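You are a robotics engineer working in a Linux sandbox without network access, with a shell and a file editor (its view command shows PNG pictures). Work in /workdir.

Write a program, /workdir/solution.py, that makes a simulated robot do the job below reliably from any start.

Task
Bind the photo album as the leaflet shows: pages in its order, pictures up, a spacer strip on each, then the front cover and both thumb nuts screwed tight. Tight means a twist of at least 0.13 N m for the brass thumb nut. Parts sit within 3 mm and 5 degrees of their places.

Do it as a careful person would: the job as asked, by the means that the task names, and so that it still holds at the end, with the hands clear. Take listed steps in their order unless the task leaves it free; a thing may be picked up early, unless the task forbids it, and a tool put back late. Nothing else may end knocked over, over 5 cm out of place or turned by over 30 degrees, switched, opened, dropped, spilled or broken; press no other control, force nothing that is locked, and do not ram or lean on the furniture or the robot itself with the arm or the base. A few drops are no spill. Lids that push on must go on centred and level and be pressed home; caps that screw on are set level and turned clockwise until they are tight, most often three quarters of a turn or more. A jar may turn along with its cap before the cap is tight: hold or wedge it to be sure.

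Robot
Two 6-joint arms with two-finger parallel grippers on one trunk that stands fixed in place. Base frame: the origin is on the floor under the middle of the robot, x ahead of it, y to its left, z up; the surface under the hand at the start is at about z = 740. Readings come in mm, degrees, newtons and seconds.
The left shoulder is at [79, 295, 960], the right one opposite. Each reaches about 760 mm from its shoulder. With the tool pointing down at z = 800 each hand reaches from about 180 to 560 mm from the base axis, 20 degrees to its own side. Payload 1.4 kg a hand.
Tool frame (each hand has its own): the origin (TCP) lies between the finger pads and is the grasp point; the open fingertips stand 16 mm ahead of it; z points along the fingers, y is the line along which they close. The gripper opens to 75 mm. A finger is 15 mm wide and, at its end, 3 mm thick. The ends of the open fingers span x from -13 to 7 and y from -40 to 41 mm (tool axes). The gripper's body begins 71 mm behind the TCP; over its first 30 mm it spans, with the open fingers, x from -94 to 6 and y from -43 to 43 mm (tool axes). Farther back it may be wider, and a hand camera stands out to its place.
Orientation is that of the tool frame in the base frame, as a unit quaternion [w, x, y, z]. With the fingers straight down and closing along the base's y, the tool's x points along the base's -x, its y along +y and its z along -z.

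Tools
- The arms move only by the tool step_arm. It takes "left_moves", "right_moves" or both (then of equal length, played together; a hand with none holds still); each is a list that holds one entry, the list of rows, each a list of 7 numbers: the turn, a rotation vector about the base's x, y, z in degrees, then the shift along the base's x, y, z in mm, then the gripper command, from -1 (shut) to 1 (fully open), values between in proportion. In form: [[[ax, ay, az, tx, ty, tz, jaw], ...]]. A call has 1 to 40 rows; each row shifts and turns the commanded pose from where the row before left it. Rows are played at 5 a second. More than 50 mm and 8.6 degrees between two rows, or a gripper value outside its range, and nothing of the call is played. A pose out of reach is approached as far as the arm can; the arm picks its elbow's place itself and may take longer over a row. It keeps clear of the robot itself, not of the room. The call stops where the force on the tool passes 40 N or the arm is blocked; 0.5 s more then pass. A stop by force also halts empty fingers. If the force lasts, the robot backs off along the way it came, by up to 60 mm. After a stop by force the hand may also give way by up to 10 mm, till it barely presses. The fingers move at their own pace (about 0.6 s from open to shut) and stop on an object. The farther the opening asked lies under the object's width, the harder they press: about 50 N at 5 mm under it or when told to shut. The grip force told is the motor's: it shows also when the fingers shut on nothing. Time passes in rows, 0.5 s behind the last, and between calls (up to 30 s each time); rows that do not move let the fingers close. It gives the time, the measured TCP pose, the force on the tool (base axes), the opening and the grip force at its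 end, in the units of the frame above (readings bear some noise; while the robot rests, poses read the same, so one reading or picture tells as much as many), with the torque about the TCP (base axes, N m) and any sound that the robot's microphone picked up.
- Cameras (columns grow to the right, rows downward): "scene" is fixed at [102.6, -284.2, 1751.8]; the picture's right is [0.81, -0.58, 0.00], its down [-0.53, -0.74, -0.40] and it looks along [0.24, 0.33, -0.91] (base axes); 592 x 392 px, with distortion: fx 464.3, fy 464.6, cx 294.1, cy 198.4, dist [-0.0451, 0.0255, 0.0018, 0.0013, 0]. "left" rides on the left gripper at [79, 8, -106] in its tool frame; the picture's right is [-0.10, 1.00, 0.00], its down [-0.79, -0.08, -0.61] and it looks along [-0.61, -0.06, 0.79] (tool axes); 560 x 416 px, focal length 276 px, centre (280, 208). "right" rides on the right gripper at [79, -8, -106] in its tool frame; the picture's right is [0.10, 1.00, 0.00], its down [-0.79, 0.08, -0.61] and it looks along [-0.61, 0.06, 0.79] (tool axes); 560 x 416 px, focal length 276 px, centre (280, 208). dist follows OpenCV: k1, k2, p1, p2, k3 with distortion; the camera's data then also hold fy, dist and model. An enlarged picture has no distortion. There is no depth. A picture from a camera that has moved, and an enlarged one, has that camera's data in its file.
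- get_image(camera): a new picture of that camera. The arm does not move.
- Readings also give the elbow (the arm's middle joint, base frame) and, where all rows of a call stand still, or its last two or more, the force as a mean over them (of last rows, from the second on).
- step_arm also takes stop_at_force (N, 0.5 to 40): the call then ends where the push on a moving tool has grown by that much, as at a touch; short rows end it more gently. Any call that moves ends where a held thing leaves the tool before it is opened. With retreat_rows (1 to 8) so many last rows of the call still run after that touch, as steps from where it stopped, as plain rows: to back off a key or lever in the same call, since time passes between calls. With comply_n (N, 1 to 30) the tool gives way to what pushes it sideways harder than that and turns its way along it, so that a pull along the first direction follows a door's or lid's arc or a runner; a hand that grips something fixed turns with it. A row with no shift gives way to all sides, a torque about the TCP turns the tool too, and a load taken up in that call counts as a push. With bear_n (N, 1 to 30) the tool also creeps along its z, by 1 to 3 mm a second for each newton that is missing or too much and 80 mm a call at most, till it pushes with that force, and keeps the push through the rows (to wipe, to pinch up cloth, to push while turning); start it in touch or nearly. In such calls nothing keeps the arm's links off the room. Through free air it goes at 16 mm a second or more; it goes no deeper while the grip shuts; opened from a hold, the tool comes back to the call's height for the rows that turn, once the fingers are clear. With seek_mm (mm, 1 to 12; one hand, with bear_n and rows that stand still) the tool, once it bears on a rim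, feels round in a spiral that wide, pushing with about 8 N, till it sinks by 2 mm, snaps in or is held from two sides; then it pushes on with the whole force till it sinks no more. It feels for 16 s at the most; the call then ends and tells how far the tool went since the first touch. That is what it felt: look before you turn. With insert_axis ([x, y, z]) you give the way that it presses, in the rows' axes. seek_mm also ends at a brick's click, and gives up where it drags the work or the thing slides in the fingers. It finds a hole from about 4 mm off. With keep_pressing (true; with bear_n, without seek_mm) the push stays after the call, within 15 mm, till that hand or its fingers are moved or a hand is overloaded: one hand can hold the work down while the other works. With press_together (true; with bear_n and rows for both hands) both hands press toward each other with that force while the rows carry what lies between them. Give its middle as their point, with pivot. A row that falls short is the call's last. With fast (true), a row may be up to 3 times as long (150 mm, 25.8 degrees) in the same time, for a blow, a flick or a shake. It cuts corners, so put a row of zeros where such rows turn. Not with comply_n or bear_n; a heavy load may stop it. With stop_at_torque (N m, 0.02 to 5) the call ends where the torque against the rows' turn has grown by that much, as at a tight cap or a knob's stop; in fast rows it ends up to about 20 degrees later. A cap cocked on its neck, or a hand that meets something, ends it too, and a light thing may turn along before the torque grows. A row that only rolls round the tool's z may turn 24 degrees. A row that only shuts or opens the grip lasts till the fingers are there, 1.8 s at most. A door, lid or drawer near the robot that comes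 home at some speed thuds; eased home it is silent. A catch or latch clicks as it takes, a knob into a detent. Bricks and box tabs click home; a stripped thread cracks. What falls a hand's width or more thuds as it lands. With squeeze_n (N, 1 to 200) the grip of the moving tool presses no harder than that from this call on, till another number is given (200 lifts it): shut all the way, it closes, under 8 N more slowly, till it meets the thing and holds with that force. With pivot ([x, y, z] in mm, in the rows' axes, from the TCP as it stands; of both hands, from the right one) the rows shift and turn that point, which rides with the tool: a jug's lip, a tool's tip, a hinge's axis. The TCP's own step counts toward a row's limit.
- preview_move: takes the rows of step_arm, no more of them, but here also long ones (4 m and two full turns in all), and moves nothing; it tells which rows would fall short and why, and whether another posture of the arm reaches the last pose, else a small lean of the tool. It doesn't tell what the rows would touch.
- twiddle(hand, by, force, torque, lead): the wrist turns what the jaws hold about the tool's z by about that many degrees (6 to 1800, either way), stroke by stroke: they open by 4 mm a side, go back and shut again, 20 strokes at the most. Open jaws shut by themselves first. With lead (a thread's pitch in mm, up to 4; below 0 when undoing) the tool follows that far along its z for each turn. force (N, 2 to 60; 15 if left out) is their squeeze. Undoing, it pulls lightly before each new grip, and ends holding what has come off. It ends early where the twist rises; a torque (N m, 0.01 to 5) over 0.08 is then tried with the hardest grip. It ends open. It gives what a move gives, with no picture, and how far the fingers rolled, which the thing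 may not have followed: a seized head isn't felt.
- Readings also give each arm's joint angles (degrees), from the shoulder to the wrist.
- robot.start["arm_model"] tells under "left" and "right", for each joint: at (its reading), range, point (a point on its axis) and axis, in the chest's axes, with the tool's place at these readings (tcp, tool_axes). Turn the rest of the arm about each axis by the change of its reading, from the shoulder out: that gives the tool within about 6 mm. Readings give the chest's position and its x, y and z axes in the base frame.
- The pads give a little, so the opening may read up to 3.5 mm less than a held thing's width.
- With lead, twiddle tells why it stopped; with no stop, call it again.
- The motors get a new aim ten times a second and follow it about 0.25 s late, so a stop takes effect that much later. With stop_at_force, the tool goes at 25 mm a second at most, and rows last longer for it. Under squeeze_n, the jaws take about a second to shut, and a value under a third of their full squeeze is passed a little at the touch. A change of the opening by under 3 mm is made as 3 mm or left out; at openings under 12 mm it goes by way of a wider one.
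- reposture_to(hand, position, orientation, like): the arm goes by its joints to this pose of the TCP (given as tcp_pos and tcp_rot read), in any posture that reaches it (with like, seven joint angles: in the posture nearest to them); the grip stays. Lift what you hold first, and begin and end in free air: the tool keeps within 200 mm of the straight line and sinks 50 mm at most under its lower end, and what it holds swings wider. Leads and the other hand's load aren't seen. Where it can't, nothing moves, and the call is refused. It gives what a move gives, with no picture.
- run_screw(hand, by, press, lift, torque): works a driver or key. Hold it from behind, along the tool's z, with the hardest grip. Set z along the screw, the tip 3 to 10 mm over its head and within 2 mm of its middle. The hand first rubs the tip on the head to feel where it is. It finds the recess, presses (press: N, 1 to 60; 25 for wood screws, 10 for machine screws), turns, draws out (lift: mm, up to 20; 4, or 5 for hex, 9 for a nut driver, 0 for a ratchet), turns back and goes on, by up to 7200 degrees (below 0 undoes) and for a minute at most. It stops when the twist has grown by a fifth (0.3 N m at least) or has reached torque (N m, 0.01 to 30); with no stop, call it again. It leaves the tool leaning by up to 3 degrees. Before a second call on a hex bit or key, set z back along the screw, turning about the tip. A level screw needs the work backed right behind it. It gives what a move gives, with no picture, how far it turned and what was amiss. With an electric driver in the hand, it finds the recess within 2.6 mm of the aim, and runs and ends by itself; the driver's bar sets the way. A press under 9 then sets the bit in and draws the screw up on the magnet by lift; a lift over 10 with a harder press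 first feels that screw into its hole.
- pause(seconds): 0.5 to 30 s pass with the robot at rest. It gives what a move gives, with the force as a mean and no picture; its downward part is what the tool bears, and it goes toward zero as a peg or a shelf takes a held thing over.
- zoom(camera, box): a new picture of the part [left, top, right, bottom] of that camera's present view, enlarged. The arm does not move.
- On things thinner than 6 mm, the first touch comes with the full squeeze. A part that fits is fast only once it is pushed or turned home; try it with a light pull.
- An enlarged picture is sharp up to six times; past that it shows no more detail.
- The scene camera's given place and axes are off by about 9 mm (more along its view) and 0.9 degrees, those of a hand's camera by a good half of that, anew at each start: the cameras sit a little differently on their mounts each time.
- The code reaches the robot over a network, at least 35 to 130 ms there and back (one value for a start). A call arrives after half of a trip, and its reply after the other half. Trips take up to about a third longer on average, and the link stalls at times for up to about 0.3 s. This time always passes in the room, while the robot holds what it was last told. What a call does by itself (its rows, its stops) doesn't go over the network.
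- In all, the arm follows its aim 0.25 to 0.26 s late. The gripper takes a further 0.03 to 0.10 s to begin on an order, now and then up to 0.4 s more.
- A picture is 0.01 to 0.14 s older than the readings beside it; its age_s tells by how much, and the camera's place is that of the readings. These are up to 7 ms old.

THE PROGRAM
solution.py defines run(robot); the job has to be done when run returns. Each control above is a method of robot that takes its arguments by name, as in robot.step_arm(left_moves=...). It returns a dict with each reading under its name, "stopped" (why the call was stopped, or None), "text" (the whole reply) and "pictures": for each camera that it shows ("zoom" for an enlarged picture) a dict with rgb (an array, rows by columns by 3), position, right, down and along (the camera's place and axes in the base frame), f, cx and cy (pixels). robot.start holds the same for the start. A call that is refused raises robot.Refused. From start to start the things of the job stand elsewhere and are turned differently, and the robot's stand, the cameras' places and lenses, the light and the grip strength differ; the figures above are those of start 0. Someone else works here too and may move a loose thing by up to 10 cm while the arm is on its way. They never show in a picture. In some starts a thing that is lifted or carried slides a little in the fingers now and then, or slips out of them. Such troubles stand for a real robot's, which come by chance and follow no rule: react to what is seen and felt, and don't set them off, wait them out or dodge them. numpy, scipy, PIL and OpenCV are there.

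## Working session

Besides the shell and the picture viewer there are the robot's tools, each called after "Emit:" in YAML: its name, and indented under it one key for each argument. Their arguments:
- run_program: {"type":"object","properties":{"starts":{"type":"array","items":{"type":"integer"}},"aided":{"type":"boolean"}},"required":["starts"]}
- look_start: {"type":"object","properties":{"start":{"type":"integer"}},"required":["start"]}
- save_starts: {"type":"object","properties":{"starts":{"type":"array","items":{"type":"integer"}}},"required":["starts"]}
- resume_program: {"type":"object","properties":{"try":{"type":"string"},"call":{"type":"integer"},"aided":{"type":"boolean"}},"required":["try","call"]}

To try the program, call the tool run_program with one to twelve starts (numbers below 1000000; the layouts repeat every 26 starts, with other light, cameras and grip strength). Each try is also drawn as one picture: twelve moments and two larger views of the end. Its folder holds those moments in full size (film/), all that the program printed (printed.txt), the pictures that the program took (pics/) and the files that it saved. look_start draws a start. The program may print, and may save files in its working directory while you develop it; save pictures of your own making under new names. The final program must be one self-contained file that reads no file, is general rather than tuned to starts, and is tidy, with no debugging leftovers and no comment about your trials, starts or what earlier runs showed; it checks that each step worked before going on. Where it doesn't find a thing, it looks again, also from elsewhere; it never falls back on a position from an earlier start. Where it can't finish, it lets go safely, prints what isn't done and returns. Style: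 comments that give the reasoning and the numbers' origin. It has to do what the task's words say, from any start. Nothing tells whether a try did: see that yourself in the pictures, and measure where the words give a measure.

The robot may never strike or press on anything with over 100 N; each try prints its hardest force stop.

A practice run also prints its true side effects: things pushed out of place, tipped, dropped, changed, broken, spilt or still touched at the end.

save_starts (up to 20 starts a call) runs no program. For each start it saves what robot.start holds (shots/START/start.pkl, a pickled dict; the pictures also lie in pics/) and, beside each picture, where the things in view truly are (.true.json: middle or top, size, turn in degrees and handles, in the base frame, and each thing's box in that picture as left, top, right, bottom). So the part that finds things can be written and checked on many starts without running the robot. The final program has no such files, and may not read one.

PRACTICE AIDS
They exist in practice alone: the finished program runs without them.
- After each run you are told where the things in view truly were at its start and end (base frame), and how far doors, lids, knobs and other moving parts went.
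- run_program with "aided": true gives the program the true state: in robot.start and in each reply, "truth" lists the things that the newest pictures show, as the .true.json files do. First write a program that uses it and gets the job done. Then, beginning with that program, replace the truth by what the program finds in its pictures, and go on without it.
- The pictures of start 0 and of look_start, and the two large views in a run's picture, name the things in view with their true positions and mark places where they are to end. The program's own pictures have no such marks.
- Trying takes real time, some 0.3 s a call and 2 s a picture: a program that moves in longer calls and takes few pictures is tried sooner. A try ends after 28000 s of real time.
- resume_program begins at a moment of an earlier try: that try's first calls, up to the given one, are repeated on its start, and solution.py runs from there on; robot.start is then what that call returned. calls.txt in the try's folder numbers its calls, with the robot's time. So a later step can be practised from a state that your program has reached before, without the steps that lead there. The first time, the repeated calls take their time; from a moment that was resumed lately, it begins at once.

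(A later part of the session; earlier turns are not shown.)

```bash
cd /workdir; cat src/f_rig.py src/g_survey.py
```

```text
# ---------------------------------------------------------------- looking and moving

LEVERS = np.array([8, 8, 6, 4, 3, 2])       # about how many mm a degree of each joint moves the hand
CREEP = 1.5     # mm a row at which the soft joints no longer overshoot

# Where the hands have no business: the table, the leaflet's place behind the board, and
# what stands on the table beside the board.
KEEP_OUT = (Body("surroundings", np.eye(4)).box((-900, 900), (-900, 900), (0, TABLE_Z))
            .box((190, 900), (-900, 900), (0, 900)).box((250, 900), (-900, 900), (0, 1500))
            .box((-900, 900), (-900, -450), (0, 840)).box((-900, 900), (360, 900), (0, 800)))


class Trouble(Exception):
    """A step cannot go on as planned."""


class Lost(Trouble):
    """A part is not where it was, on the table or in the hand."""


class Path:
    """Rows for one arm, built from postures."""

    def __init__(self, arm):
        self.arm, self.rows = arm, []
        self.aim, self.heading, self.command, self.jaw = arm.aim, arm.heading, arm.command, arm.jaw

    def row(self, command):
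        step = gap(command, self.command)
        parts = int(max(norm(step[:3]) / 49, norm(step[3:]) / 8.5)) + 1     # a row's limits
        # The robot keeps 0.1 mm and 0.01 degrees of a row; the rest goes into the next one.
        way, spin = (step[:3] / parts).round(1), (step[3:] / parts).round(2)
        self.rows += [[*spin.tolist(), *way.tolist(), self.jaw / 37.5 - 1]] * parts
        self.command = pose(self.command[:3, 3] + parts * way, turn(*parts * spin) @ self.command)

    def to(self, q, pace=35, heading=None):
        """Go by the joints, `pace` mm a row, each joint commanded ahead by its friction."""
        change = q - self.aim
        if heading is None:
            heading = np.where(abs(change) > 0.1, np.sign(change), self.heading)
        count = int(max(norm(change * LEVERS) / pace, norm(change) / 7.5)) + 1
        for command in self.arm.order(np.linspace(self.aim, q, count + 1)[1:], heading):
            self.row(command)
        self.aim, self.heading = q, heading
        return self

    def line(self, T, pace=15, heading=None):
        """Take the tool to the pose T along a straight line."""
        start = self.arm.tool(self.aim)
        way = gap(T, start)
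        for part in np.linspace(0, 1, int(norm(way) / 12) + 2)[1:]:
            step = pose(start[:3, 3] + part * way[:3], turn(*part * way[3:]) @ start)
            self.to(self.arm.solve(step, self.aim)[0], pace, heading)
        return self

    def along(self, way, pace=15, heading=None):
        return self.line(pose(way) @ self.arm.tool(self.aim), pace, heading)

    def run_up(self, q, way):
        """Come to q with every joint already moving as it will to go on by `way`.

        Friction and the gears' play then lie on the same side each time, so the hand lands
        within half a millimetre of its last landing and goes on without a sideways jump.
        """
        change = q - self.arm.solve(pose(-np.asarray(way)) @ self.arm.tool(q), q)[0]
        heading = np.where(change > -0.15, 1, -1)
        back = q - heading * np.maximum(abs(change), 0.5 + 2 * FRICTION)
        return self.to(back, 15).rest(1).to((back + q) / 2, 4, heading).to(q, CREEP, heading).rest(1)

    def shake(self):
        """Rock each joint within its friction, so that a small force can lead the hand."""
        for _ in range(6):
            self.to(self.aim, 50, -self.heading).rest(1)
        return self

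    def grip(self, opening):
        self.jaw = float(opening)
        return self.rest(1)

    def rest(self, rows):
        for _ in range(rows):
            self.row(self.command)
        return self


class Rig:
    """The robot with what it knows of the table."""

    def __init__(self, robot):
        self.robot = robot
        self.left, self.right = self.arms = [Arm(robot.start, side) for side in ("left", "right")]
        self.overhead = View(told_place(robot.start["pictures"]["scene"]))
        self.board, self.album = make_board(), make_album()
        self.scene = [self.board, self.album]
        self.trunk = Body("trunk", np.eye(4)).box((-300, 100), (-150, 150), (0, 1600))
        self.trunk.box((-300, 900), (620, 900), (0, 1600)).box((-300, 900), (-900, -700), (0, 1600))

    def other(self, arm):
        return self.left if arm is self.right else self.right

    def in_view(self):
        """All that can hide something; a thing in a hand is put where that hand has it."""
        loads = [arm.load for arm in self.arms if arm.load is not None]
        return self.scene + loads

    # -------- pictures

    def shoot(self, arm, view, points=None, margin=3, other_view=None):
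        """A picture from an arm's camera (None: the scene's), enlarged round the points."""
        camera = arm.side if arm else "scene"
        whole = Picture(self.robot.start["pictures"][camera], view)
        middle, half = whole.size / 2, whole.size / 2
        if points is not None:
            u = np.clip(whole.project(points), 0, whole.size)
            # Past 4 pixels to the mm a picture shows rounded edges that the models lack.
            least = max(1 / 6, whole.f / (4 * norm(points.mean(0) - view.T[:3, 3])))
            half = half * np.clip((np.ptp(u, axis=0) / whole.size).max(), least, 1)
            middle = np.clip((u.min(0) + u.max(0)) / 2, half, whole.size - half)
        if arm and points is None:
            data = self.robot.get_image(camera=camera)["pictures"][camera]
        else:                   # enlarged pictures, even of the whole view, have no distortion
            box = [float(edge) for edge in (*(middle - half), *(middle + half))]
            data = self.robot.zoom(camera=camera, box=box)["pictures"]["zoom"]
        picture = Picture(data, view)
        for each in self.arms:
            own = view if each is arm else other_view
            tool = each.tool() if own is None else own.T @ inv(each.mount)
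            picture.hide([apply(tool, X) for X in hand_shape(each.opening)],
                         margin if own is None or each.tip_pixels is None else 1)
            if each is not arm:
                cube = corners(*[(-0.7, 0.7)] * 3)
                picture.hide([c + r * cube for c, r in zip(*each.balls(each.posture)) if r > 20], 0)
        return picture

    def fix(self, arm):
        """Find a hand's true place from a wide picture of the board, and return the picture."""
        expected = arm.tool() @ arm.mount
        picture = self.shoot(arm, View(expected), margin=6)
        known = len(arm.fixes) > 2
        if arm.opening > 74.5:
            arm.light = arm.light + picture.rgb.max(-1).astype(np.float32)
            arm.tip_pixels = find_fingertips(arm) if known else None
        near, far = (3, 3, 3, 0.7, 0.7, 0.7), (8, 8, 8, 3, 3, 3)
        guesses = [(expected, near)] if known else [
            (inv(board) @ expected, far) for board in guess_boards(picture) if abs(heading_of(board)) < 15]
        for picture.view.T, spread in guesses + [(expected, far)]:
            if fit([picture], [self.board, self.album], [Freedom(picture.view, spread)], self.in_view())[0] > 0.6:
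                arm.learn(picture.view.T)
                return picture
        picture.view.T = expected
        return picture

    # -------- room to move

    def room(self, arm, q, ignore=(), opening=None, others=None):
        """The least distance from the arm at the postures q to anything else."""
        middles, radii = arm.balls(np.atleast_2d(q), opening)
        X, r = middles.reshape(-1, 3), np.tile(radii, len(middles))
        least = np.full(len(X), 60.0)
        for body in [KEEP_OUT, self.trunk] + [b for b in self.scene if b not in ignore]:
            spans, Y = np.array(body.spans()), apply(inv(body.T), X)
            near = norm(Y - np.clip(Y, spans.min((0, 1)), spans.max((0, 1)))) - r < least
            least[near] = np.minimum(least[near], body.distance(X[near]) - r[near])
        other = self.other(arm)
        for posture in [other.posture] if others is None else others:
            Y, s = other.balls(posture)
            least = np.minimum(least, (cdist(X, Y) - s).min(1) - r)
        return least.reshape(len(middles), -1).min(1)

    def route(self, arm, goal, margin):
        """Postures that lead to the goal: straight if that is free, else by one or two more."""
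        ends = np.array([arm.aim, goal])
        tight = self.room(arm, ends)

        def length(a, b):
            return norm((a - b) * LEVERS)

        def free(a, b):
            q = np.linspace(a, b, int(length(a, b) / 15) + 2)
            # Close to its ends a way need not have more room than they have.
            needed = np.minimum(margin, (tight - 1 + 0.05 * length(q[:, None], ends)).min(1))
            return all((self.room(arm, q[k::3]) >= needed[k::3]).all() for k in range(min(3, len(q))))

        if free(*ends):
            return [goal]
        rng = np.random.default_rng(0)
        for _ in range(4):
            seeds = ends[0] + np.clip(rng.uniform(-0.3, 1.3, (150, 1)), 0, 1) * (ends[1] - ends[0])
            tools = arm.tool(seeds)
            for T in tools:
                T[:3, :3] = (turn(*rng.normal(0, 14, 3)) @ T)[:3, :3]
                T[:3, 3] += rng.uniform((-110, -50, 0), (20, 50, 200))
            q, reach = arm.solve(tools, seeds)
            q = q[reach > 1]
            q = q[self.room(arm, q) > margin + 5]
            q = q[np.argsort(length(q[:, None], ends).sum(1))[:50]]
            first, last = ([via for via in q if free(end, via)] for end in ends)
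            pairs = sorted(itertools.product(first, last),
                           key=lambda p: length(ends[0], p[0]) + length(*p) + length(p[1], goal))
            for a, b in pairs[:100]:
                if free(a, b):
                    return [a, b, goal]
        raise Trouble(f"no free way for the {arm.side} arm")

    def viewpoint(self, arm, points, direction, distance, others=None, margin=25):
        """A posture whose camera has the points in clear view from about that direction."""
        rng, count, target = np.random.default_rng(0), 1500, points.mean(0)
        lens = Picture(arm.lens, View(np.eye(4)))
        back = unit(unit(direction) + rng.normal(0, 0.3, (count, 3)) * rng.uniform(0, 1, (count, 1)))
        far = distance * rng.uniform(1, 1.4, count)
        # The fingers fill the picture from row 160 down, so the target goes above them.
        ahead = lens.rays(rng.uniform((130, 55), (430, 125), (count, 2)))

        def triad(a, b):
            b = unit(np.cross(a, b))
            return np.stack([a, b, np.cross(a, b)], -1)

        cameras = np.tile(np.eye(4), (count, 1, 1))
        cameras[:, :3, :3] = triad(-back, rng.normal(size=(count, 3))) @ np.swapaxes(triad(ahead, (1, 0, 0)), 1, 2)
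        cameras[:, :3, 3] = target + far[:, None] * back
        x = (points - cameras[:, None, :3, 3]) @ cameras[:, :3, :3]
        u = lens.f * x[..., :2] / x[..., 2:] + lens.centre
        unseen = ((u < 12) | (u > (548, 160))).any(-1)
        other = self.other(arm)
        middles, radii = other.balls(other.posture if others is None else others[0])
        sight = unit(cameras[:, None, :3, 3] - points)
        for middle, r in zip(middles[radii > 6], radii[radii > 6]):
            depth = np.maximum(0, (sight * (middle - points)).sum(-1))
            unseen |= norm(middle - points) ** 2 - depth ** 2 < r * r
        q, reach = arm.solve(cameras @ inv(arm.mount))
        cost = (3 * unseen.mean(1) + 2 * norm(back - unit(direction)) + far / distance
                + norm((q - arm.aim) * LEVERS) / 2000)
        order = [k for k in np.argsort(cost) if reach[k] > 3]
        for batch in np.array_split(order, len(order) // 40 + 1) if order else ():
            roomy = self.room(arm, q[batch], opening=75, others=others and others + [other.posture]) > margin
            if roomy.any():
                return q[batch[roomy.argmax()]]
        raise Trouble(f"no place for the {arm.side} camera to look from")

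    # -------- moves

    def play(self, path, **options):
        """Play a path's rows. Returns why the robot stopped short, or None."""
        arm = path.arm
        for first in range(0, len(path.rows), 40):
            rows = path.rows[first:first + 40]
            reply = self.robot.step_arm(**{arm.side + "_moves": [rows]}, **options)
            self.take(reply)
            if reply["stopped"]:
                arm.command, arm.aim = arm.reading, arm.posture
                return reply["stopped"]
        arm.command, arm.aim, arm.heading, arm.jaw = path.command, path.aim, path.heading, path.jaw
        return None

    def take(self, reply):
        for arm in self.arms:
            arm.read(reply)
            if arm.load is not None:
                arm.load.T = arm.tool() @ arm.load_in_hand

    def do(self, path, **options):
        arm, stopped = path.arm, self.play(path, **options)
        if arm.load is not None and arm.opening < 0.4 * arm.load.width:
            raise Lost(f"the {arm.load.name} has left the fingers")
        if stopped:
            raise Trouble(f"the {arm.side} arm stopped: {stopped}")

    def reach(self, arm, T, seed=None):
        q, spare = arm.solve(T, seed)
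        if np.min(spare) < 0:
            raise Trouble(f"a place is out of the {arm.side} arm's reach")
        return q

    def rest_posture(self, arm, place=(260, 450, 1040)):
        """High up on the arm's own side, fingers down."""
        side = 1 if arm is self.left else -1
        return arm.solve(arm.stand @ pose(np.multiply(place, (1, side, 1)), DOWN))[0]

    def park(self, arm):
        path = Path(arm)
        for q in self.route(arm, self.rest_posture(arm), 15):
            path.to(q, 50)
        self.do(path.rest(2))

    def with_room(self, arm, plan):
        """Make a plan for an arm; where there is none, have the other arm step aside first."""
        try:
            return plan()
        except Trouble:
            self.park(self.other(arm))
            return plan()

    def travel(self, arm, goal, margin=15, way=None):
        """Go to a posture through free air; with `way`, end in a run-up for going on so."""
        before = goal if way is None else arm.solve(pose(-np.asarray(way)) @ arm.tool(goal), goal)[0]
        if self.room(arm, goal)[0] < min(margin, self.room(arm, goal, others=[])[0]):
            self.park(self.other(arm))
        path = Path(arm)
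        for q in self.with_room(arm, lambda: self.route(arm, before, margin)):
            path.to(q, 35 if arm.load else 50)
        self.do(path.rest(2) if way is None else path.run_up(goal, way))
        if way is not None:
            lag = np.clip(arm.posture - goal, -1, 1)
            arm.droop, arm.aim = arm.droop + lag, goal + lag

    def look(self, arm, points, direction, distance, others=None, margin=25):
        """Take an empty hand to where it sees the points, and return its wide picture."""
        goal = self.with_room(arm, lambda: self.viewpoint(arm, points, direction, distance, others, margin))
        self.travel(arm, goal, margin - 8)
        # A joint that is commanded ahead creeps on, so the lead is taken off for a steady view.
        self.do(Path(arm).to(arm.posture, heading=np.zeros(6)).grip(75).rest(2))
        return self.fix(arm)


# ---------------------------------------------------------------- taking stock

JIG = corners((-60, 60), (-80, 80), [JIG_Z])
RACKS = corners((-150, 90), (-335, -195), [850])
TRAY = corners((-165, 70), (70, 270), [RAIL_Z])             # strips and nuts
BOARD = corners((-260, 200), (-430, 400), [MAT_Z])          # with the table round it
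BEHIND = corners((200, 350), (-300, 300), (750, 1010))      # where the leaflet stands

# Views from unlike sides teach the arms' models and show all the parts.
TOURS = dict(left=((JIG, (-0.5, 0.4, 1)), (TRAY, (-0.6, 0, 1)), (JIG, (0, 0.8, 1)),
                   (TRAY, (-0.2, -0.3, 1)), (JIG, (-1, 0.2, 0.8)), (TRAY, (-0.2, 0.3, 1))),
             right=((JIG, (-0.4, -0.5, 1)), (JIG, (-1, -0.3, 0.9)), (JIG, (0.2, -0.6, 1)),
                    (RACKS, (-0.3, 0.5, 1)), (RACKS, (-0.6, 0, 1)), (RACKS, (-0.2, -0.5, 1))))
IN_RACK = (2, 0.3, 0.3, 2, 0.5, 0.2)        # how a sheet may stand off in its slot


def around(part, margin):
    """The corners of a box round a part."""
    low, high = part.spans()[0]
    return apply(part.T, corners(*zip(low - margin, high + margin)))


class Survey(Rig):
    def __init__(self, robot):
        super().__init__(robot)
        self.sheets, self.spacers, self.nuts = {}, [], []

    def find_board(self):
        """Find the board with the scene camera; if need be, move the hands out of its sight."""
        told = self.overhead.T
        for aside in (None, (250, 500, 1000), (200, 380, 1100)):
            for arm in self.arms if aside else ():
                self.do(Path(arm).to(self.rest_posture(arm, aside)).rest(2))
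            picture = self.shoot(None, View(told), margin=10)
            for board in list(guess_boards(picture)):
                picture.view.T = inv(board) @ told
                freedoms = [Freedom(picture.view, (5, 5, 8, 1, 1, 2), self.album.T)]
                if fit([picture], self.scene, freedoms, self.scene)[0] > 0.55:
                    self.overhead.T = picture.view.T
                    board = told @ inv(picture.view.T) @ shift(z=JIG_Z)
                    self.trunk.T = inv(shift(*board[:2, 3]) @ turn(z=heading_of(board)))
                    for arm in self.arms:
                        arm.stand = self.trunk.T
                        arm.update()
                    return
        raise Trouble("the board with the back cover is not to be seen")

    def take_stock(self):
        self.find_board()
        unnamed = [make_sheet("pink", shift(x, y, 762) @ turn(x=-91.5) @ shift(z=-1)) for x, y in SLOTS]
        self.scene += unnamed
        pictures = []
        for arm in self.arms:
            for points, direction in TOURS[arm.side]:
                # An arm keeps a wide berth till its model has been taught.
                pictures.append(self.look(arm, points, direction, 300, margin=35 if len(arm.fixes) > 2 else 55))
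                if points is TRAY:
                    self.spacers += self.spot(arm, pictures[-1], make_spacer, [RAIL_Z], 5 - len(self.spacers))
                    self.nuts += self.spot(arm, pictures[-1], make_nut, [MAT_Z], 2 - len(self.nuts))
        self.name_sheets(unnamed, pictures)

    def spot(self, arm, wide, make, levels, count):
        """Add to the scene up to `count` parts of a kind that a hand sees lying at such heights."""
        mat = self.tone_at([wide], corners(range(-175, 120, 12), range(-370, 285, 12), [MAT_Z]))
        light = 0 if mat is None else mat - tone(COLOURS["mat"])
        found = []
        for level in levels if count > 0 else ():
            for T in guess_places(wide, make(np.eye(4)), level, BOARD, self.in_view(), light):
                part = make(T)
                settle(part, self.scene)
                if abs(part.T[2, 3] - level) > 7:       # nothing there to lie on: a shaded wall
                    continue
                if fit([wide], [part], [Freedom(part, (2, 2, 0.3, 0.3, 0.3, 2))], self.in_view())[0] < 0.35:
                    continue
                close = self.shoot(arm, wide.view, around(part, 10))
                share = fit([close], [part], [Freedom(part, (1, 1, 0.3, 0.3, 0.3, 1))], self.in_view())[0]
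                note("spot", part.name, part.T[:3, 3], round(heading_of(part.T)), round(share, 2))
                if share > 0.6:
                    found.append(part)
                    self.scene.append(part)
                    if len(found) == count:
                        return found
        return found

    def tone_at(self, pictures, points):
        """The typical tone that the pictures have at these points where nothing hides them."""
        found = []
        for picture in pictures:
            eye, u = picture.view.T[:3, 3], picture.project(points)
            depth = cast(self.in_view(), eye, unit(points - eye))[0]
            columns, rows = u[picture.shows(u) & (depth > norm(points - eye) - 0.5)].round().astype(int).T
            found.append(tone(picture.rgb[rows, columns]))
        found = np.vstack(found)
        return np.median(found, 0) if len(found) > 5 else None

    def name_sheets(self, unnamed, pictures):
        """Tell the sheets in the racks apart by the colour of their backs."""
        back = corners(range(-40, 41, 10), range(-130, -60, 10), [0])
        for sheet, direction in itertools.product(unnamed, ((-0.4, -0.6, 1), (0, -0.4, 1), None)):
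            if self.tone_at(pictures, apply(sheet.T, back)) is None:
                if direction is None:
                    raise Trouble("the back of a sheet in the racks is not to be seen")
                pictures.append(self.look(self.right, apply(sheet.T, back), direction, 250))
        seen = np.array([self.tone_at(pictures, apply(sheet.T, back)) for sheet in unnamed])
        names = PAGE_COLOURS + ("navy",)
        unlike = cdist(seen[:, 1:], tone([COLOURS[name] for name in names])[:, 1:], "sqeuclidean")
        self.sheets = {names[k]: make_sheet(names[k], unnamed[slot].T)
                       for slot, k in zip(*linear_sum_assignment(unlike))}
        self.scene = [body for body in self.scene if body not in unnamed] + list(self.sheets.values())
        for sheet in self.sheets.values():
            fit(pictures[:-4:-1], [sheet], [Freedom(sheet, IN_RACK)], self.scene)

    def read_leaflet(self):
        """The pages' colours in the leaflet's order."""
        pictures, target = [self.shoot(None, self.overhead, BEHIND)], BEHIND
        for arm, side in ((None, 0), (self.left, 0.15), (self.right, -0.15), (self.left, 0.4)):
            if arm:
                pictures += [self.look(arm, target, (-1, side, 0.5), 450), self.shoot(None, self.overhead, BEHIND)]
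            leaflet = make_leaflet(find_leaflet(pictures))
            target = apply(leaflet.T, corners([0], (-200, 200), (120, 290)))
            for picture in pictures:
                order = self.order_in(picture, leaflet)
                if order:
                    self.scene.append(leaflet)
                    return order
        raise Trouble("the leaflet cannot be read")

    def order_in(self, picture, leaflet):
        """Read the hue of the punched margin in each drawing of a page; None if one is unclear.

        The steps stand five in a row, in cells of 80.4 by 86.2 mm; every second adds a page.
        """
        margin = (0, 185.5, 227) + np.linspace(-1, 1, 9)[:, None] * (0, -4.5, 9)      # in cell 1
        paper = corners([0], range(-190, -20, 10), [282])                             # beside the title
        patches = [margin - (0, 80.4 * (cell % 5), 86.2 * (cell // 5)) for cell in range(1, 10, 2)]
        tones = [self.tone_at([picture], apply(leaflet.T, X)) for X in patches + [paper]]
        if any(t is None for t in tones):
            return None
        hues = (np.array(tones[:-1]) - tones[-1])[:, 1:]
        unlike = cdist(unit(hues), unit(tone([COLOURS[name] for name in PAGE_COLOURS])[:, 1:]))
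        steps, colours = linear_sum_assignment(unlike ** 2)
        if norm(hues).min() < 0.35 or unlike[steps, colours].max() > 0.45:
            return None
        return [PAGE_COLOURS[k] for k in colours]
```

```bash
cd /workdir; cat src/h_take.py src/i_stack.py
```

```text
# ---------------------------------------------------------------- picking up

DESCENT = (0, 0, -12)
NUT_HEADING = -30   # of the hand that sets a nut on: the other one then sees between its fingers
LEANS = range(14, 45, 6)    # a hand reaches farther the more its fingers point away from the robot


# How parts stand from the back cover when their holes meet the tips of the posts.

def on_tips(slope):
    return shift(z=POST_HEIGHT) @ turn(x=-slope)


def nut_on_tip(x):
    return shift(x, 0, POST_HEIGHT) @ turn(z=NUT_HEADING)


# Poses of the tool from the parts. The fingertips stand 16 mm ahead of the tool's origin.

def sheet_grip(lean):
    """By the faces, 17 mm in from the free end."""
    return shift(-20, -122, 2) @ turn(x=90) @ turn(y=-lean) @ DOWN


def strip_grip(lean, ahead=9):
    """Across the middle, the strip this far ahead of the tool's origin."""
    return shift(z=1.5) @ turn(y=-lean) @ DOWN @ shift(3, 0, -ahead)


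def nut_grip(lean, heading=0):
    """By the upper 8 mm, so that the fingertips stay off the cover when the nut is home."""
    return shift(z=NUT_HEIGHT / 2) @ turn(z=heading) @ turn(y=-lean) @ DOWN @ shift(1.5, 0, -14 - lean / 25)


class Picker(Survey):
    def choose(self, arm, grips, places, ignore):
        """The first grip with which the arm has reach and room at all the places, or the best."""
        q, spare = arm.solve(np.array([place @ grip for grip in grips for place in places]))
        room = self.room(arm, q, ignore, 35, [])
        worst = np.minimum(np.where(spare < 0, -99, spare), room + 4).reshape(len(grips), -1).min(1)
        if worst.max() < 0:
            raise Trouble(f"the {arm.side} hand has no reach or no room for a grip")
        return grips[np.minimum(worst, 4).argmax()]

    def hover(self, arm, T):
        """Go to a tool pose. Returns a picture from there, and how the arm's model errs there."""
        self.travel(arm, self.reach(arm, T), way=DESCENT)
        if arm.jaw < 75:
            self.do(Path(arm).grip(75))
        wide = self.fix(arm)
        return wide, arm.tool() @ arm.mount @ inv(wide.view.T)

    def lift(self, arm, part, error, squeeze, way):
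        """Shut the fingers on a part and raise it, if their opening shows that it is there."""
        self.do(Path(arm).grip(0).rest(4), squeeze_n=squeeze)
        note("opening", part.name, arm.opening)
        if not 0.5 * part.width < arm.opening < part.width + 5:
            self.do(Path(arm).grip(min(75, arm.opening + 20)).rest(2).along(way))
            raise Lost(f"the {part.name} is not between the fingers")
        self.scene.remove(part)
        arm.load, arm.load_in_hand, arm.taken_at = part, inv(arm.tool()) @ error @ part.T, arm.tool()
        arm.load_in_lens = inv(arm.mount) @ arm.load_in_hand
        self.do(Path(arm).along(way))

    def plan_sheet(self, sheet):
        """A grip for a sheet, and the least slope at which it can be held to the posts.

        The flatter it is, the better it slides on, but the wrist has to stay above the
        sheets that are still in the racks.
        """
        arm = self.right
        plans = [(sheet_grip(lean), slope) for slope in range(16, 35) for lean in (22, 16, 28, 34, 40)]
        poses = [shift(z=z) @ T @ grip for grip, slope in plans
                 for T, heights in ((sheet.T, (0, 52)), (self.album.T @ on_tips(slope), (-4, 25))) for z in heights]
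        q, spare = arm.solve(np.array(poses))
        good = ((spare > 3) & (self.room(arm, q, [sheet], 30, []) > 3)).reshape(-1, 4).all(1)
        if not good.any():
            raise Trouble(f"there is no way to bring the {sheet.name} to the posts")
        return plans[good.argmax()]

    def take_sheet(self, sheet, grip):
        arm = self.right
        wide, error = self.hover(arm, shift(z=52) @ sheet.T @ grip)
        fit([wide], [sheet], [Freedom(sheet, IN_RACK)], self.in_view())
        self.do(Path(arm).grip(35).line(error @ sheet.T @ grip, 10))
        self.lift(arm, sheet, error, 30, -45 * sheet.T[:3, 1])

    def confirm(self, arm, view, part):
        """Look closely at a part under the hand: it may have been moved since it was last seen."""
        close = self.shoot(arm, view, around(part, 12))
        if fit([close], [part], [Freedom(part, (2, 2, 0.3, 0.3, 0.3, 2 * (not part.rods)))], self.in_view())[0] < 0.55:
            raise Lost(f"the {part.name} is no longer where it was")

    def take_spacer(self, spacer):
        arm = self.left
        if not -115 < heading_of(spacer.T) < 65:        # the wrist's range; both ends are alike
            spacer.T = spacer.T @ turn(z=180)
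        # On the rails the fingers can reach past the strip; elsewhere they just touch the ground.
        tips = apply(spacer.T, corners((-8, 8), (-20, -12, 12, 20), [-5]))
        raised = all(body.distance(tips).min() > 0 for body in self.scene + [KEEP_OUT])
        places = [shift(z=z) @ T for T in (spacer.T, self.album.T @ shift(z=35)) for z in (3, 40)]
        grips = [strip_grip(lean, 9 if raised else 14) for lean in range(10, 46, 5)]
        grip = self.choose(arm, grips, places, [spacer, self.album])
        wide, error = self.hover(arm, shift(z=40) @ spacer.T @ grip)
        self.confirm(arm, wide.view, spacer)
        self.do(Path(arm).grip(42).line(error @ spacer.T @ grip, 8))
        self.lift(arm, spacer, error, 15, (0, 0, 40))

    def take_nut(self, nut, x):
        arm = self.left
        for heading in (-30, 0, -60, 30, -90, 60, None):
            if heading is None:
                raise Trouble("there is no way to grip the thumb nut")
            nut.T = nut.T @ turn(z=heading - heading_of(nut.T))
            places = [shift(z=z) @ T for T in (nut.T, self.album.T @ nut_on_tip(x)) for z in (0, 35)]
            try:
                grip = self.choose(arm, [nut_grip(lean) for lean in LEANS], places, [nut, self.album])
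                break
            except Trouble:
                continue
        wide, error = self.hover(arm, shift(z=45) @ nut.T @ grip)
        self.confirm(arm, wide.view, nut)
        self.do(Path(arm).grip(42).line(error @ shift(z=3) @ nut.T @ grip, 5).rest(1))
        # The pads are narrow and the nut is round, so the last millimetres are steered by sight.
        for _ in range(4):
            view = View(inv(error) @ arm.tool() @ arm.mount)
            close = self.shoot(arm, view, around(nut, 8))
            if fit([close], [nut], [Freedom(view, (2, 2, 2, 0, 0, 0))], self.in_view())[0] < 0.5:
                self.do(Path(arm).along((0, 0, 40)))
                raise Lost("the thumb nut is no longer where it was")
            miss = gap(view.T @ inv(arm.mount), nut.T @ grip)[:3]
            error = arm.tool() @ arm.mount @ inv(view.T)
            note("  grip miss", miss)
            if norm(miss) < 1.5:
                break
            self.do(Path(arm).along(-miss, CREEP).rest(1))
        self.lift(arm, nut, error, 20, (0, 0, 45))

    def search_for(self, make, near, levels):
        """Look for one more strip or nut, first round a place, then all over the board."""
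        near = corners((-70, 70), (-70, 70), [MAT_Z]) + (*near[:2], 0)
        for points, direction in ((near, (-0.2, 0.2, 1)), (TRAY, (-0.5, 0, 1)), (near, (0.2, -0.3, 1)),
                                  (TRAY, (0.1, 0.4, 1)), (JIG, (-0.3, 0, 1)), (JIG, (0.3, 0.3, 1))):
            for part in self.spot(self.left, self.look(self.left, points, direction, 320), make, levels, 1):
                return part
        raise Trouble(f"no further {make(np.eye(4)).name} is to be found")


# ---------------------------------------------------------------- stacking
# The holes leave under a millimetre of play, so while one hand threads a part onto the
# posts, the other one holds its camera to them.

SPINE = np.vstack([corners((-66, 66), (30, 88), (780, 832)),        # the space round the posts
                   corners((-45, -33, 33, 45), (58, 70), [828])])
SLIDE = np.array([3, 0.7, 3, 1, 3, 1])      # how a part may shift between the pads, in tool axes
STEADY = (0.3, 0.3, 0.3, 0.05, 0.05, 0.05)  # a camera that is meant to stand still


class Stacker(Picker):
    def __init__(self, robot):
        super().__init__(robot)
        self.stack = []

    def seat(self):
        """Where the next part belongs."""
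        return self.album.T @ shift(z=sum(part.thickness for part in self.stack))

    def landmarks(self, play):
        """What a picture of the posts is fitted to, and how that may have shifted."""
        loose = [Freedom(top, (play, play, 0.2, 0.1, 0.1, play)) for top in self.stack[-1:]]
        return ([self.board, self.album] + self.stack[-1:],
                [Freedom([self.album] + self.stack, (play, play, 0, 0, 0, play / 2))] + loose)

    def watch(self, eye, direction, work=None):
        """Take a hand's camera to the posts, clear of the other arm's postures at work."""
        wide = self.look(eye, SPINE, direction, 200, work)
        bodies, freedoms = self.landmarks(0.5)
        shares = fit([self.shoot(eye, wide.view, SPINE), wide], bodies,
                     freedoms + [Freedom(wide.view, (1, 1, 1, 0.3, 0.3, 0.3))], self.in_view())
        note("watch", shares, self.album.T[:3, 3], round(heading_of(self.album.T), 2))
        return wide.view

    def see_load(self, arm, view, doubt=1.0):
        """Find the part in a hand from the watching camera, and return how well it was seen."""
        part, eye = arm.load, self.other(arm)
        for doubt in (doubt, 2 * doubt + 1, 6):
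            part.T = arm.tool() @ arm.load_in_hand
            own = View(part.T @ inv(arm.load_in_lens))
            holes = apply(part.T, corners((-45, 45), (-12, 12), (0, 3)) * (0.5 if part.rods else 1))
            side = self.shoot(eye, view, around(part, 22) if part.rods else np.vstack([SPINE, holes]), other_view=own)
            bodies, freedoms = self.landmarks(0.2)
            freedoms.append(Freedom(view, STEADY))
            if arm is self.left:        # its own camera sees a strip or nut, but a sheet edge on
                close = self.shoot(arm, own, around(part, 30 if part.rods else 15))
                held = fit([close], [part], [Freedom(part, doubt * SLIDE / 2, arm.tool())], self.in_view())[0]
                freedoms = [Freedom([part, own], np.sqrt(doubt) * np.array([2, 2, 2, 0.4, 0.4, 0.4])),
                            Freedom(part, (0.3, 0.3, 0.3, 0.5, 0.5, 0.5))] + freedoms
                shares = fit([side, close], [part] + bodies, freedoms, self.in_view())
                shares[0] = min(shares[0], held)
            else:
                freedoms = [Freedom(part, doubt * SLIDE / 2 + (1, 1, 1, 0, 0, 0), arm.tool())] + freedoms
                shares = fit([side], [part] + bodies, freedoms, self.in_view())
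            note("     seen", shares, doubt, end="")
            if shares[0] > 0.6:
                arm.load_in_hand, arm.load_in_lens = inv(arm.tool()) @ part.T, inv(own.T) @ part.T
                return
        raise Trouble(f"the {part.name} is not to be seen in the hand")

    def thread(self, arm, place, direction, depth, push):
        """Steer the held part to its place on the tips of the posts, and `depth` down on them.

        It comes square to its own face, since that way the holes are widest, and is aimed
        `push` farther than it can go. Only then does a sloping part follow the posts.
        """
        part, eye = arm.load, self.other(arm)
        holes = np.array([[*hole, 0] for hole in part.holes] or [[0, 0, 0]])
        axes = (self.album.T @ place)[:3, :3]
        up, goal = axes[:, 2], -depth * axes[2]

        def above(height):
            return self.album.T @ place @ shift(z=height)

        def offsets():      # of the holes from the tips, in the part's axes
            return apply(inv(above(0)) @ part.T, holes) - holes

        work = [self.reach(arm, above(height) @ inv(arm.load_in_hand)) for height in (-4, 22)]
        view = self.watch(eye, direction, work)
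        self.travel(arm, work[-1], way=-12 * up)
        self.see_load(arm, view, 2)
        held = inv(arm.tool(arm.aim)) @ part.T
        for attempt in range(30):
            self.do(Path(arm).run_up(self.reach(arm, above(5) @ inv(held), arm.aim), -12 * up))
            self.see_load(arm, view)
            # Part of a small miss is chance, so only part of it is corrected.
            miss = gap(inv(above(5)) @ part.T, np.eye(4))
            held = held @ motion(miss * (1 if attempt == 0 or norm(miss[:3]) > 3 else 0.6))
            note(" miss", miss)
            if norm(offsets()[:, :2]).max() > 0.8 + 0.03 * attempt or norm(miss[3:5]) > 2:
                continue
            onto = -offsets().mean(0) * (0, 0, 1) - (0, 0, push)
            onward = goal - offsets().mean(0) * (0, 1, 0)
            self.do(Path(arm).along(axes @ onto, CREEP, arm.heading).along(axes @ onward, CREEP, arm.heading).rest(1))
            for nudge in range(4):
                self.see_load(arm, view)
                upright = offsets() @ axes.T
                note(" down", upright.ravel(), offsets()[:, 1], arm.force)
                if upright[:, 2].max() < -2.5 and norm(upright[:, :2]).max() < 1.8:
                    return view
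                if nudge == 3 or norm(upright[:, :2]).max() > 3:
                    break
                # It rests on a tip: draw it toward the middle.
                toward = np.clip(goal - offsets().mean(0), -1, 1)
                self.do(Path(arm).along(axes @ toward, CREEP, arm.heading).rest(3))
            self.do(Path(arm).along((depth + push + 9) * up, 3))
        raise Trouble(f"the {part.name} does not go onto the posts")

    def let_go(self, arm, place):
        part, arm.load = arm.load, None
        part.T = place
        self.scene.append(part)

    def lay_sheet(self, sheet, slope):
        arm = self.right
        # At the end of the sheet the wrist gives 7 mm for a newton, hence the long push.
        view = self.thread(arm, on_tips(slope), (0, np.tan(np.radians(slope + 3)), 1), 5, 5)
        self.let_go(arm, self.seat())
        # The lower finger eases the free end down, then draws out from under it.
        tool, path = arm.tool(), Path(arm)
        away = apply(self.seat(), (-20, -152, 12))
        for opening in range(12, 76, 9):
            tips = apply(tool, corners([0], (-opening / 2, opening / 2), [16]))
            if opening == 12 or tips[:, 2].min() > away[2]:
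                tip = tips[tips[:, 2].argmin()]
                path.grip(opening).rest(1)
        ends = np.array([pose(away - tip) @ about(tip, turn(x=-steeper)) @ tool for steeper in range(0, 41, 2)])
        q, spare = arm.solve(ends, arm.aim)
        room = np.where(spare > 0, self.room(arm, q, self.stack + [sheet, self.album, self.board], 75), -99)
        self.do(path.line(ends[np.minimum(room, 10).argmax()], 6).rest(2).along((0, -5, 35)))
        self.bed(sheet, self.left, view)

    def lay_spacer(self, spacer):
        arm = self.left
        view = self.thread(arm, on_tips(0), (0, -0.9, 1), 4, 1)
        # The fingertips end 6 mm under the strip and must stay above the photo.
        drop = spacer.T[2, 3] - self.seat()[2, 3] - 10
        self.do(Path(arm).along((0, 0, -max(drop, 0)), 4, arm.heading))
        self.let_go(arm, self.seat())
        self.do(Path(arm).grip(36).rest(2).along((0, 0, 45)).grip(75))
        self.bed(spacer, self.right, view)

    def height_over_seat(self, part, eye, view):
        """How far the higher hole of a part on the posts is above its place; None if not on them."""
        picture = self.shoot(eye, view, SPINE)
        holes, best = corners((-POST_X, POST_X), [0], [0]), (0, None)
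        for hang in (0, 6, 15, 28):
            part.T = self.seat() @ shift(z=hang) @ turn(x=0.4 * hang * (part.colour != "brown"))
            spread = (0.6, 0.6, 4, 2, 3, 0.6) if hang else (0.6, 0.6, 0.7, 0.4, 0.4, 0.6)
            share = fit([picture], [part], [Freedom(part, spread)], self.in_view())[0]
            note(part.name, "seated", hang, gap(part.T, self.seat()), round(share, 2))
            if share > best[0] + 0.05:
                best = share, part.T
            if best[0] > 0.75:
                break
        part.T = best[1] if best[0] > 0.5 else self.seat()
        return apply(inv(self.seat()) @ part.T, holes)[:, 2].max() if best[0] > 0.5 else None

    def bed(self, part, eye, view):
        """See that a part has slid down the posts, and push it home where it hangs on them."""
        for _ in range(4):
            height = self.height_over_seat(part, eye, view)
            if height is not None and height < 2.5:
                self.stack.append(part)
                return
            if height is not None:
                self.press_home(part)
            eye = self.left
            view = self.watch(eye, (0, 0.9, 1))
        raise Trouble(f"the {part.name} does not lie in its place on the posts")

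    def press_home(self, part):
        """Push with the shut fingers between the posts: aimed 4 mm too deep, they press by 3 N."""
        arm, seat = self.left, self.seat() @ shift(x=-6, z=part.thickness - 5.5)
        grip = self.choose(arm, [strip_grip(lean, 17) for lean in LEANS], [seat, shift(z=50) @ seat], self.scene)
        over = self.album.T @ shift(x=-6, z=POST_HEIGHT + 12) @ grip
        _, error = self.hover(arm, over)
        self.do(Path(arm).grip(0).rest(4).line(error @ seat @ grip, 3).shake().line(error @ over).grip(75))
```

```bash
cd /workdir; cat src/j_nuts.py; cat dev/harness.py dev/lib.py dev/ed.py dev/L
```

```text
# ---------------------------------------------------------------- the thumb nuts
# The hand cannot stand upright over the farther post, so it swings round a nut on a cone,
# stroke by stroke.

PITCH = 1.0         # mm a turn: the posts are M6
LEAD_IN = 4.4       # mm that a nut drops over its post before the thread takes it
TWIST = 0.2         # N m to be felt: the 0.13 asked for and a margin for the readings' error


class Screwing:
    """The left hand's strokes round one post."""

    def __init__(self, rig, x):
        self.rig, self.arm = rig, rig.left
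        self.tip = rig.album.T @ shift(x, 0, POST_HEIGHT)
        self.home = (inv(self.tip) @ rig.seat())[2, 3]      # the nut's height when it is down
        self.height = -LEAD_IN
        # Take the least lean that allows long strokes. Clockwise, the heading falls.
        headings, self.span = np.arange(80, -141, -5), ()
        for lean in LEANS:
            q, spare = self.arm.solve(np.array([self.tip @ shift(z=z) @ nut_grip(lean, heading)
                                                for z in (self.home, 8) for heading in headings]))
            roomy = rig.room(self.arm, q, rig.stack + rig.nuts_on + [rig.album], 40, []) > 10
            for run in blobs(((spare > 5) & roomy).reshape(2, -1).all(0)[None], 8)[:1]:
                if min(len(run), 30) > len(self.span) + 2:
                    self.lean, self.span = lean, headings[run[:, 0]]
        if not len(self.span):
            raise Trouble("there is no room to turn a thumb nut")
        spare = max(0, len(self.span) - 37) // 2
        self.first, self.last = self.span[spare], self.span[-1 - spare]
        self.heading = (self.first + self.last) / 2

    def tool(self, heading, above=0.0):
        return self.tip @ shift(z=self.height + above) @ nut_grip(self.lean, heading)

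    def swing(self, path, heading, above):
        for between in np.linspace(self.heading, heading, int(abs(heading - self.heading) / 7) + 2)[1:]:
            path.to(self.arm.solve(self.tool(between, above), path.aim)[0], 50)
        self.heading = heading
        return path

    def regrip(self, squeeze):
        path = self.swing(Path(self.arm).grip(34).rest(2), self.first, 1.5)
        self.rig.do(path.along((0, 0, -1)).rest(1).grip(0).rest(4), squeeze_n=squeeze)
        if abs(self.arm.opening - 2 * NUT_RADIUS) > 4:
            raise Lost("the thumb nut is not on its post")

    def twist(self, heading):
        """Turn the nut on to this heading, bearing down a little, and return the twist felt."""
        self.height = max(self.home, self.height - PITCH * (self.heading - heading) / 360)
        self.rig.do(self.swing(Path(self.arm), heading, -1.5))
        lever = (self.arm.tool()[:3, 3] - self.tip[:3, 3]) / 1000
        return (self.arm.torque + np.cross(lever, self.arm.force))[2]

    def run_down(self):
        """Turn till the nut meets the cover. Returns the twist that the joints' friction feigns."""
        stops, free = np.linspace(self.first, self.last, 4)[1:], []
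        turns = (self.height - self.home) / PITCH + 2
        for _ in range(int(turns * 360 / (self.first - self.last)) + 1):
            self.regrip(28)         # the pads slip at about 0.19 N m with this squeeze
            felt = np.array([self.twist(heading) for heading in stops])
            note("stroke", round(self.height, 1), felt, self.arm.force, self.arm.opening)
            if len(free) > 3 and (felt - np.median(free, 0))[1:].mean() > 0.09:
                break
            free.append(felt)
        return max(0, np.median(free))

    def tighten(self, friction):
        """Go on in small steps with the full squeeze; returns the twist that it ends with."""
        felt = [0, 0]
        for _ in range(3):
            self.regrip(200)
            for heading in np.arange(self.first - 6, self.last, -6):
                felt.append(self.twist(heading) - friction)
                if min(felt[-2:]) > TWIST:
                    note("tight", np.array(felt), friction)
                    return min(felt[-2:])
        note("not tight", np.array(felt), friction)
        return np.median(felt[-10:])

    def leave(self):
        path = self.swing(Path(self.arm).grip(36).rest(2), (self.first + self.last) / 2, 3)
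        self.rig.do(path.along((0, 0, 35)).grip(75))


class Binder(Stacker):
    def __init__(self, robot):
        super().__init__(robot)
        self.nuts_on = []
        self.to_do = ["finding the parts and reading the leaflet", "all of the binding"]

    def set_nut(self, nut, x):
        arm = self.left
        self.thread(arm, nut_on_tip(x), (0.3, -1, 0.7), LEAD_IN, 1)
        self.do(Path(arm).along((0, 0, -2), CREEP, arm.heading).shake())
        self.let_go(arm, self.album.T @ shift(x, 0, POST_HEIGHT - LEAD_IN))
        self.nuts_on.append(nut)
        self.do(Path(arm).grip(36).rest(2).along((0, 0, 30)))

    def gap_under(self, nut, x):
        """How far a nut on its post is above the cover, seen from the side; None if it is not there."""
        view = self.watch(self.left, (0, 1, 0.7))
        close = self.shoot(self.left, view, around(nut, 15))
        nut.T = self.seat() @ shift(x, 0, 2)
        share = fit([close], [nut], [Freedom(nut, (0.4, 0.4, 4, 0.5, 0.5, 0))], self.in_view())[0]
        note("nut gap", (inv(self.seat()) @ nut.T)[:3, 3], share)
        return (inv(self.seat()) @ nut.T)[2, 3] if share > 0.5 else None

    def screw_tight(self, nut, x):
        for _ in range(3):
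            self.park(self.right)
            hand = Screwing(self, x)
            hand.height = max(hand.home, (inv(hand.tip) @ nut.T)[2, 3])
            self.hover(self.left, hand.tool(hand.heading, 30))
            self.do(Path(self.left).grip(40).line(hand.tool(hand.heading, 2), 6))
            try:
                twist = hand.tighten(hand.run_down())
            finally:
                hand.leave()
            space = self.gap_under(nut, x)
            if space is None:
                raise Lost("the thumb nut is not on its post")
            if space < 2 and twist > 0.15:
                print(f"A thumb nut is down on the cover and took a twist of {twist:.2f} N m.")
                return
        raise Trouble("a thumb nut does not come tight")

    def fit_loose(self, stock, make, *steps):
        """Do the steps with a strip or nut; one that has been moved or has slipped is found anew."""
        levels = [RAIL_Z, MAT_Z, self.seat()[2, 3] + 2]
        part = stock.pop(0) if stock else self.search_for(make, TRAY.mean(0), levels)
        for _ in range(6):
            try:
                for step in steps:
                    step(part)
                return
            except Lost as why:
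                print(f"Looking again, as {why}.")
                self.left.load = None
                self.scene = [body for body in self.scene if body is not part]
                self.nuts_on = [nut for nut in self.nuts_on if nut is not part]
                part = self.search_for(make, part.T[:3, 3], levels)
        raise Trouble(f"the {part.name} gets lost again and again")

    def fit_sheet(self, sheet):
        grip, slope = self.plan_sheet(sheet)
        note("slope", slope)
        self.take_sheet(sheet, grip)
        self.lay_sheet(sheet, slope)

    def fit_spacer(self):
        self.fit_loose(self.spacers, make_spacer, self.take_spacer, self.lay_spacer)

    def fit_nut(self, x):
        self.fit_loose(self.nuts, make_nut, *(partial(step, x=x) for step in (self.take_nut, self.set_nut, self.screw_tight)))

    def plan(self):
        """The steps of the leaflet, as pairs of a name and a deed."""
        self.take_stock()
        steps = []
        for colour in self.read_leaflet():
            steps += [(f"the {colour} page", partial(self.fit_sheet, self.sheets[colour])),
                      ("its spacer strip", self.fit_spacer)]
        return steps + [("the front cover", partial(self.fit_sheet, self.sheets["navy"])),
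                        ("the farther thumb nut", partial(self.fit_nut, POST_X)),
                        ("the nearer thumb nut", partial(self.fit_nut, -POST_X))]

    def bind(self):
        self.to_do, deeds = map(list, zip(*self.plan()))
        for deed in deeds:
            deed()
            self.to_do.pop(0)

    def stand_clear(self, arm):
        """Put back what a hand still holds, and take it out of the way."""
        if arm.load is not None and arm.opening > 0.4 * arm.load.width:
            self.travel(arm, self.reach(arm, shift(z=45) @ arm.taken_at), way=DESCENT)
            self.play(Path(arm).line(arm.taken_at, 4), stop_at_force=10)
            self.let_go(arm, arm.load.T)
            self.do(Path(arm).grip(min(75, arm.opening + 25)).rest(2).along((0, 0, 50)))
        arm.load = None
        self.park(arm)


def run(robot):
    binder = Binder(robot)
    try:
        binder.bind()
        print("The album is bound.")
    except (Trouble, robot.Refused) as why:
        print(f"Stopped, as {why}. Not done: {', '.join(binder.to_do)}.")
    for arm in binder.arms:
        try:
            binder.stand_clear(arm)
        except (Trouble, robot.Refused) as why:
            print(f"The {arm.side} hand is not clear, as {why}.")
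import lib,os
from lib import *
class Count:
    def __init__(s,r,n=0):s.r=r;s.n=n;s.start=r.start;s.Refused=r.Refused;s.last=None
    def __getattr__(s,k):
        f=getattr(s.r,k)
        def g(**kw):
            s.n+=1;s.last=f(**kw);return s.last
        return g
S=dict(job=None,quiet=False,k=0)
_fit=lib.fit
def fit(pictures,bodies,freedoms,scene,*a,**kw):
    T0=[f.things[0].T for f in freedoms];r=_fit(pictures,bodies,freedoms,scene,*a,**kw);n=S['job'].robot.n;S['k']+=1
    os.makedirs('o',exist_ok=True)
    for i,p in enumerate(pictures[:2]):cv2.imwrite(f'o/{n:04d}_{S["k"]}{"ab"[i]}.jpg',overlay(p,bodies,scene)[...,::-1])
    if S.get('keep'):S['rec'].append(pickle.loads(pickle.dumps((n,[(cv2.imencode('.png',p.rgb)[1],p.f,p.centre,p.view.T,cv2.imencode('.png',p.hidden)[1]) for p in pictures],bodies,scene))))
    with open('fits.txt','a') as o:print(n,S['k'],[b.name for b in bodies],r,*[gap(f.things[0].T,t) for f,t in zip(freedoms,T0)],file=o)
    return r
lib.fit=fit
def begin(robot,cls):
    S['job']=j=cls(Count(robot));return j
def snap(j,name,**extra):
    r=j.robot;j.robot=None;pickle.dump((j.__dict__,r.start,r.n,extra),open(f'{name}.pkl','wb'));j.robot=r;print('SNAP',name,r.n)
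def load(robot,cls,path):
    d,st,n,extra=pickle.load(open('/workdir/runs/'+path+'.pkl','rb'));c=Count(robot,n);c.start=st;j=cls(c);j.__dict__.update(d);j.robot=c;S['job']=j;return j,extra
def truth(j,word):
    return [(t['name'][:6],t.get('centre'),t.get('yaw'),t.get('tilt'),t.get('foot_top_z')) for t in j.robot.get_image(camera='scene')['truth'] if word in t['name']]
def keep(p,name):cv2.imwrite(f'{name}.png',p.rgb[...,::-1])

def unrec(path):
    out=[]
    for n,ps,bodies,scene in pickle.load(open('/workdir/runs/'+path+'/rec.pkl','rb')):
        P=[]
        for im,f,c,T,h in ps:
            p=Picture(dict(rgb=cv2.imdecode(im,1),f=f,cx=c[0]+.5,cy=c[1]+.5),View(T));p.hidden=cv2.imdecode(h,0);P.append(p)
        out.append((n,P,bodies,scene))
    return out
def guarded(f):
    def run(robot):
        S['rec']=[]
        import contextlib,traceback
        with open('log.txt','w') as o:
            try:
                with contextlib.redirect_stdout(o):f(robot)
            except Exception as e:traceback.print_exc(file=o);print('FAILED',repr(e))
        pickle.dump(S['rec'],open('rec.pkl','wb'))
    return run

def tstate(j):
    A=None;out=[]
    T=j.robot.get_image(camera='scene').get('truth',[])
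    return ' '.join(f"{t['name'].replace('album ','')[:6]}{[int(c) for c in t['centre']]}/{t['tilt']}" for t in T if any(w in t['name'] for w in('page','spacer','cover','nut')))
def full(robot,frm=None,upto=99):
    """whole job with snapshots after each step; frm='RUN/k' resumes"""
    if frm:
        j,x=load(robot,Binder,frm);k0=x['k'];order=x['order']
        j.take_stock=lambda:None;j.read_leaflet=lambda:order
        steps=j.plan();del j.take_stock,j.read_leaflet
    else:
        j=begin(robot,Binder);steps=j.plan();k0=0;order=[n.split()[1] for n,_ in steps[:10:2]];print(order);snap(j,'0',k=0,order=order)
    for k in range(k0,min(upto,len(steps))):
        print('==',k,steps[k][0],j.robot.n);steps[k][1]();snap(j,str(k+1),k=k+1,order=order)
    if upto>13:
        for a in j.arms:j.stand_clear(a)
        print('DONE')
    return j
# development view of the program: all parts in one namespace
import glob as _g
for _f in sorted(_g.glob('/workdir/src/[a-z]_*.py')): exec(compile(open(_f).read(),_f,'exec'))
import pickle,time
note=print
np.set_printoptions(precision=2,suppress=True,linewidth=170)
def overlay(pic,bodies,scene,S=1.5,mask=True):
    im=pic.rgb.copy()
    im=cv2.resize(im,None,fx=S,fy=S,interpolation=cv2.INTER_CUBIC)
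    if mask:
        cs,_=cv2.findContours(cv2.resize(pic.hidden,im.shape[1::-1]),cv2.RETR_LIST,cv2.CHAIN_APPROX_NONE);cv2.drawContours(im,cs,-1,(0,200,255),1)
    if bodies:
        e=Edges(pic,bodies,scene)
        if len(e.u):
            o,w=e.candidates(3);ok=((abs(o)<1.3)&(w>0)).any(1)
            for u,k,t in zip(e.u,ok,e.telling):cv2.circle(im,tuple(np.round(((u+.5)*S-.5)*8).astype(int)),7,(0,255,0) if k else(255,0,0) if t else (255,160,160),-1,cv2.LINE_AA,3)
    return im
def sheet(ims,cols,f='/workdir/v/a.png',size=None):
    if size:ims=[cv2.resize(i,size,interpolation=cv2.INTER_AREA) for i in ims]
    h=max(i.shape[0] for i in ims);w=max(i.shape[1] for i in ims);M=np.zeros((h*-(-len(ims)//cols),w*cols,3),np.uint8)
    for k,i in enumerate(ims):M[k//cols*h:k//cols*h+i.shape[0],k%cols*w:k%cols*w+i.shape[1]]=i
    cv2.imwrite(f,M[...,::-1])
def sub(f,a,b):
    import glob
    f=glob.glob(f'/workdir/src/{f}_*.py')[0] if len(f)==1 else f
    s=open(f).read();assert s.count(a)==1,(f,s.count(a),a);open(f,'w').write(s.replace(a,b))
def cut(f,a,b,new):
    """replace from a up to (not including) b; b None = end"""
    import glob
    f=glob.glob(f'/workdir/src/{f}_*.py')[0]
    s=open(f).read();i=s.index(a);j=len(s) if b is None else s.index(b,i+1);open(f,'w').write(s[:i]+new+s[j:])
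#!/bin/bash
# compact log view
grep -v -e SNAP -e '^spot' /workdir/runs/$1/log.txt | sed -E 's/ +/ /g; s/\[ /[/g; s/ \]/]/g; s/([^0-9])0\./\1./g' | cut -c1-170
```

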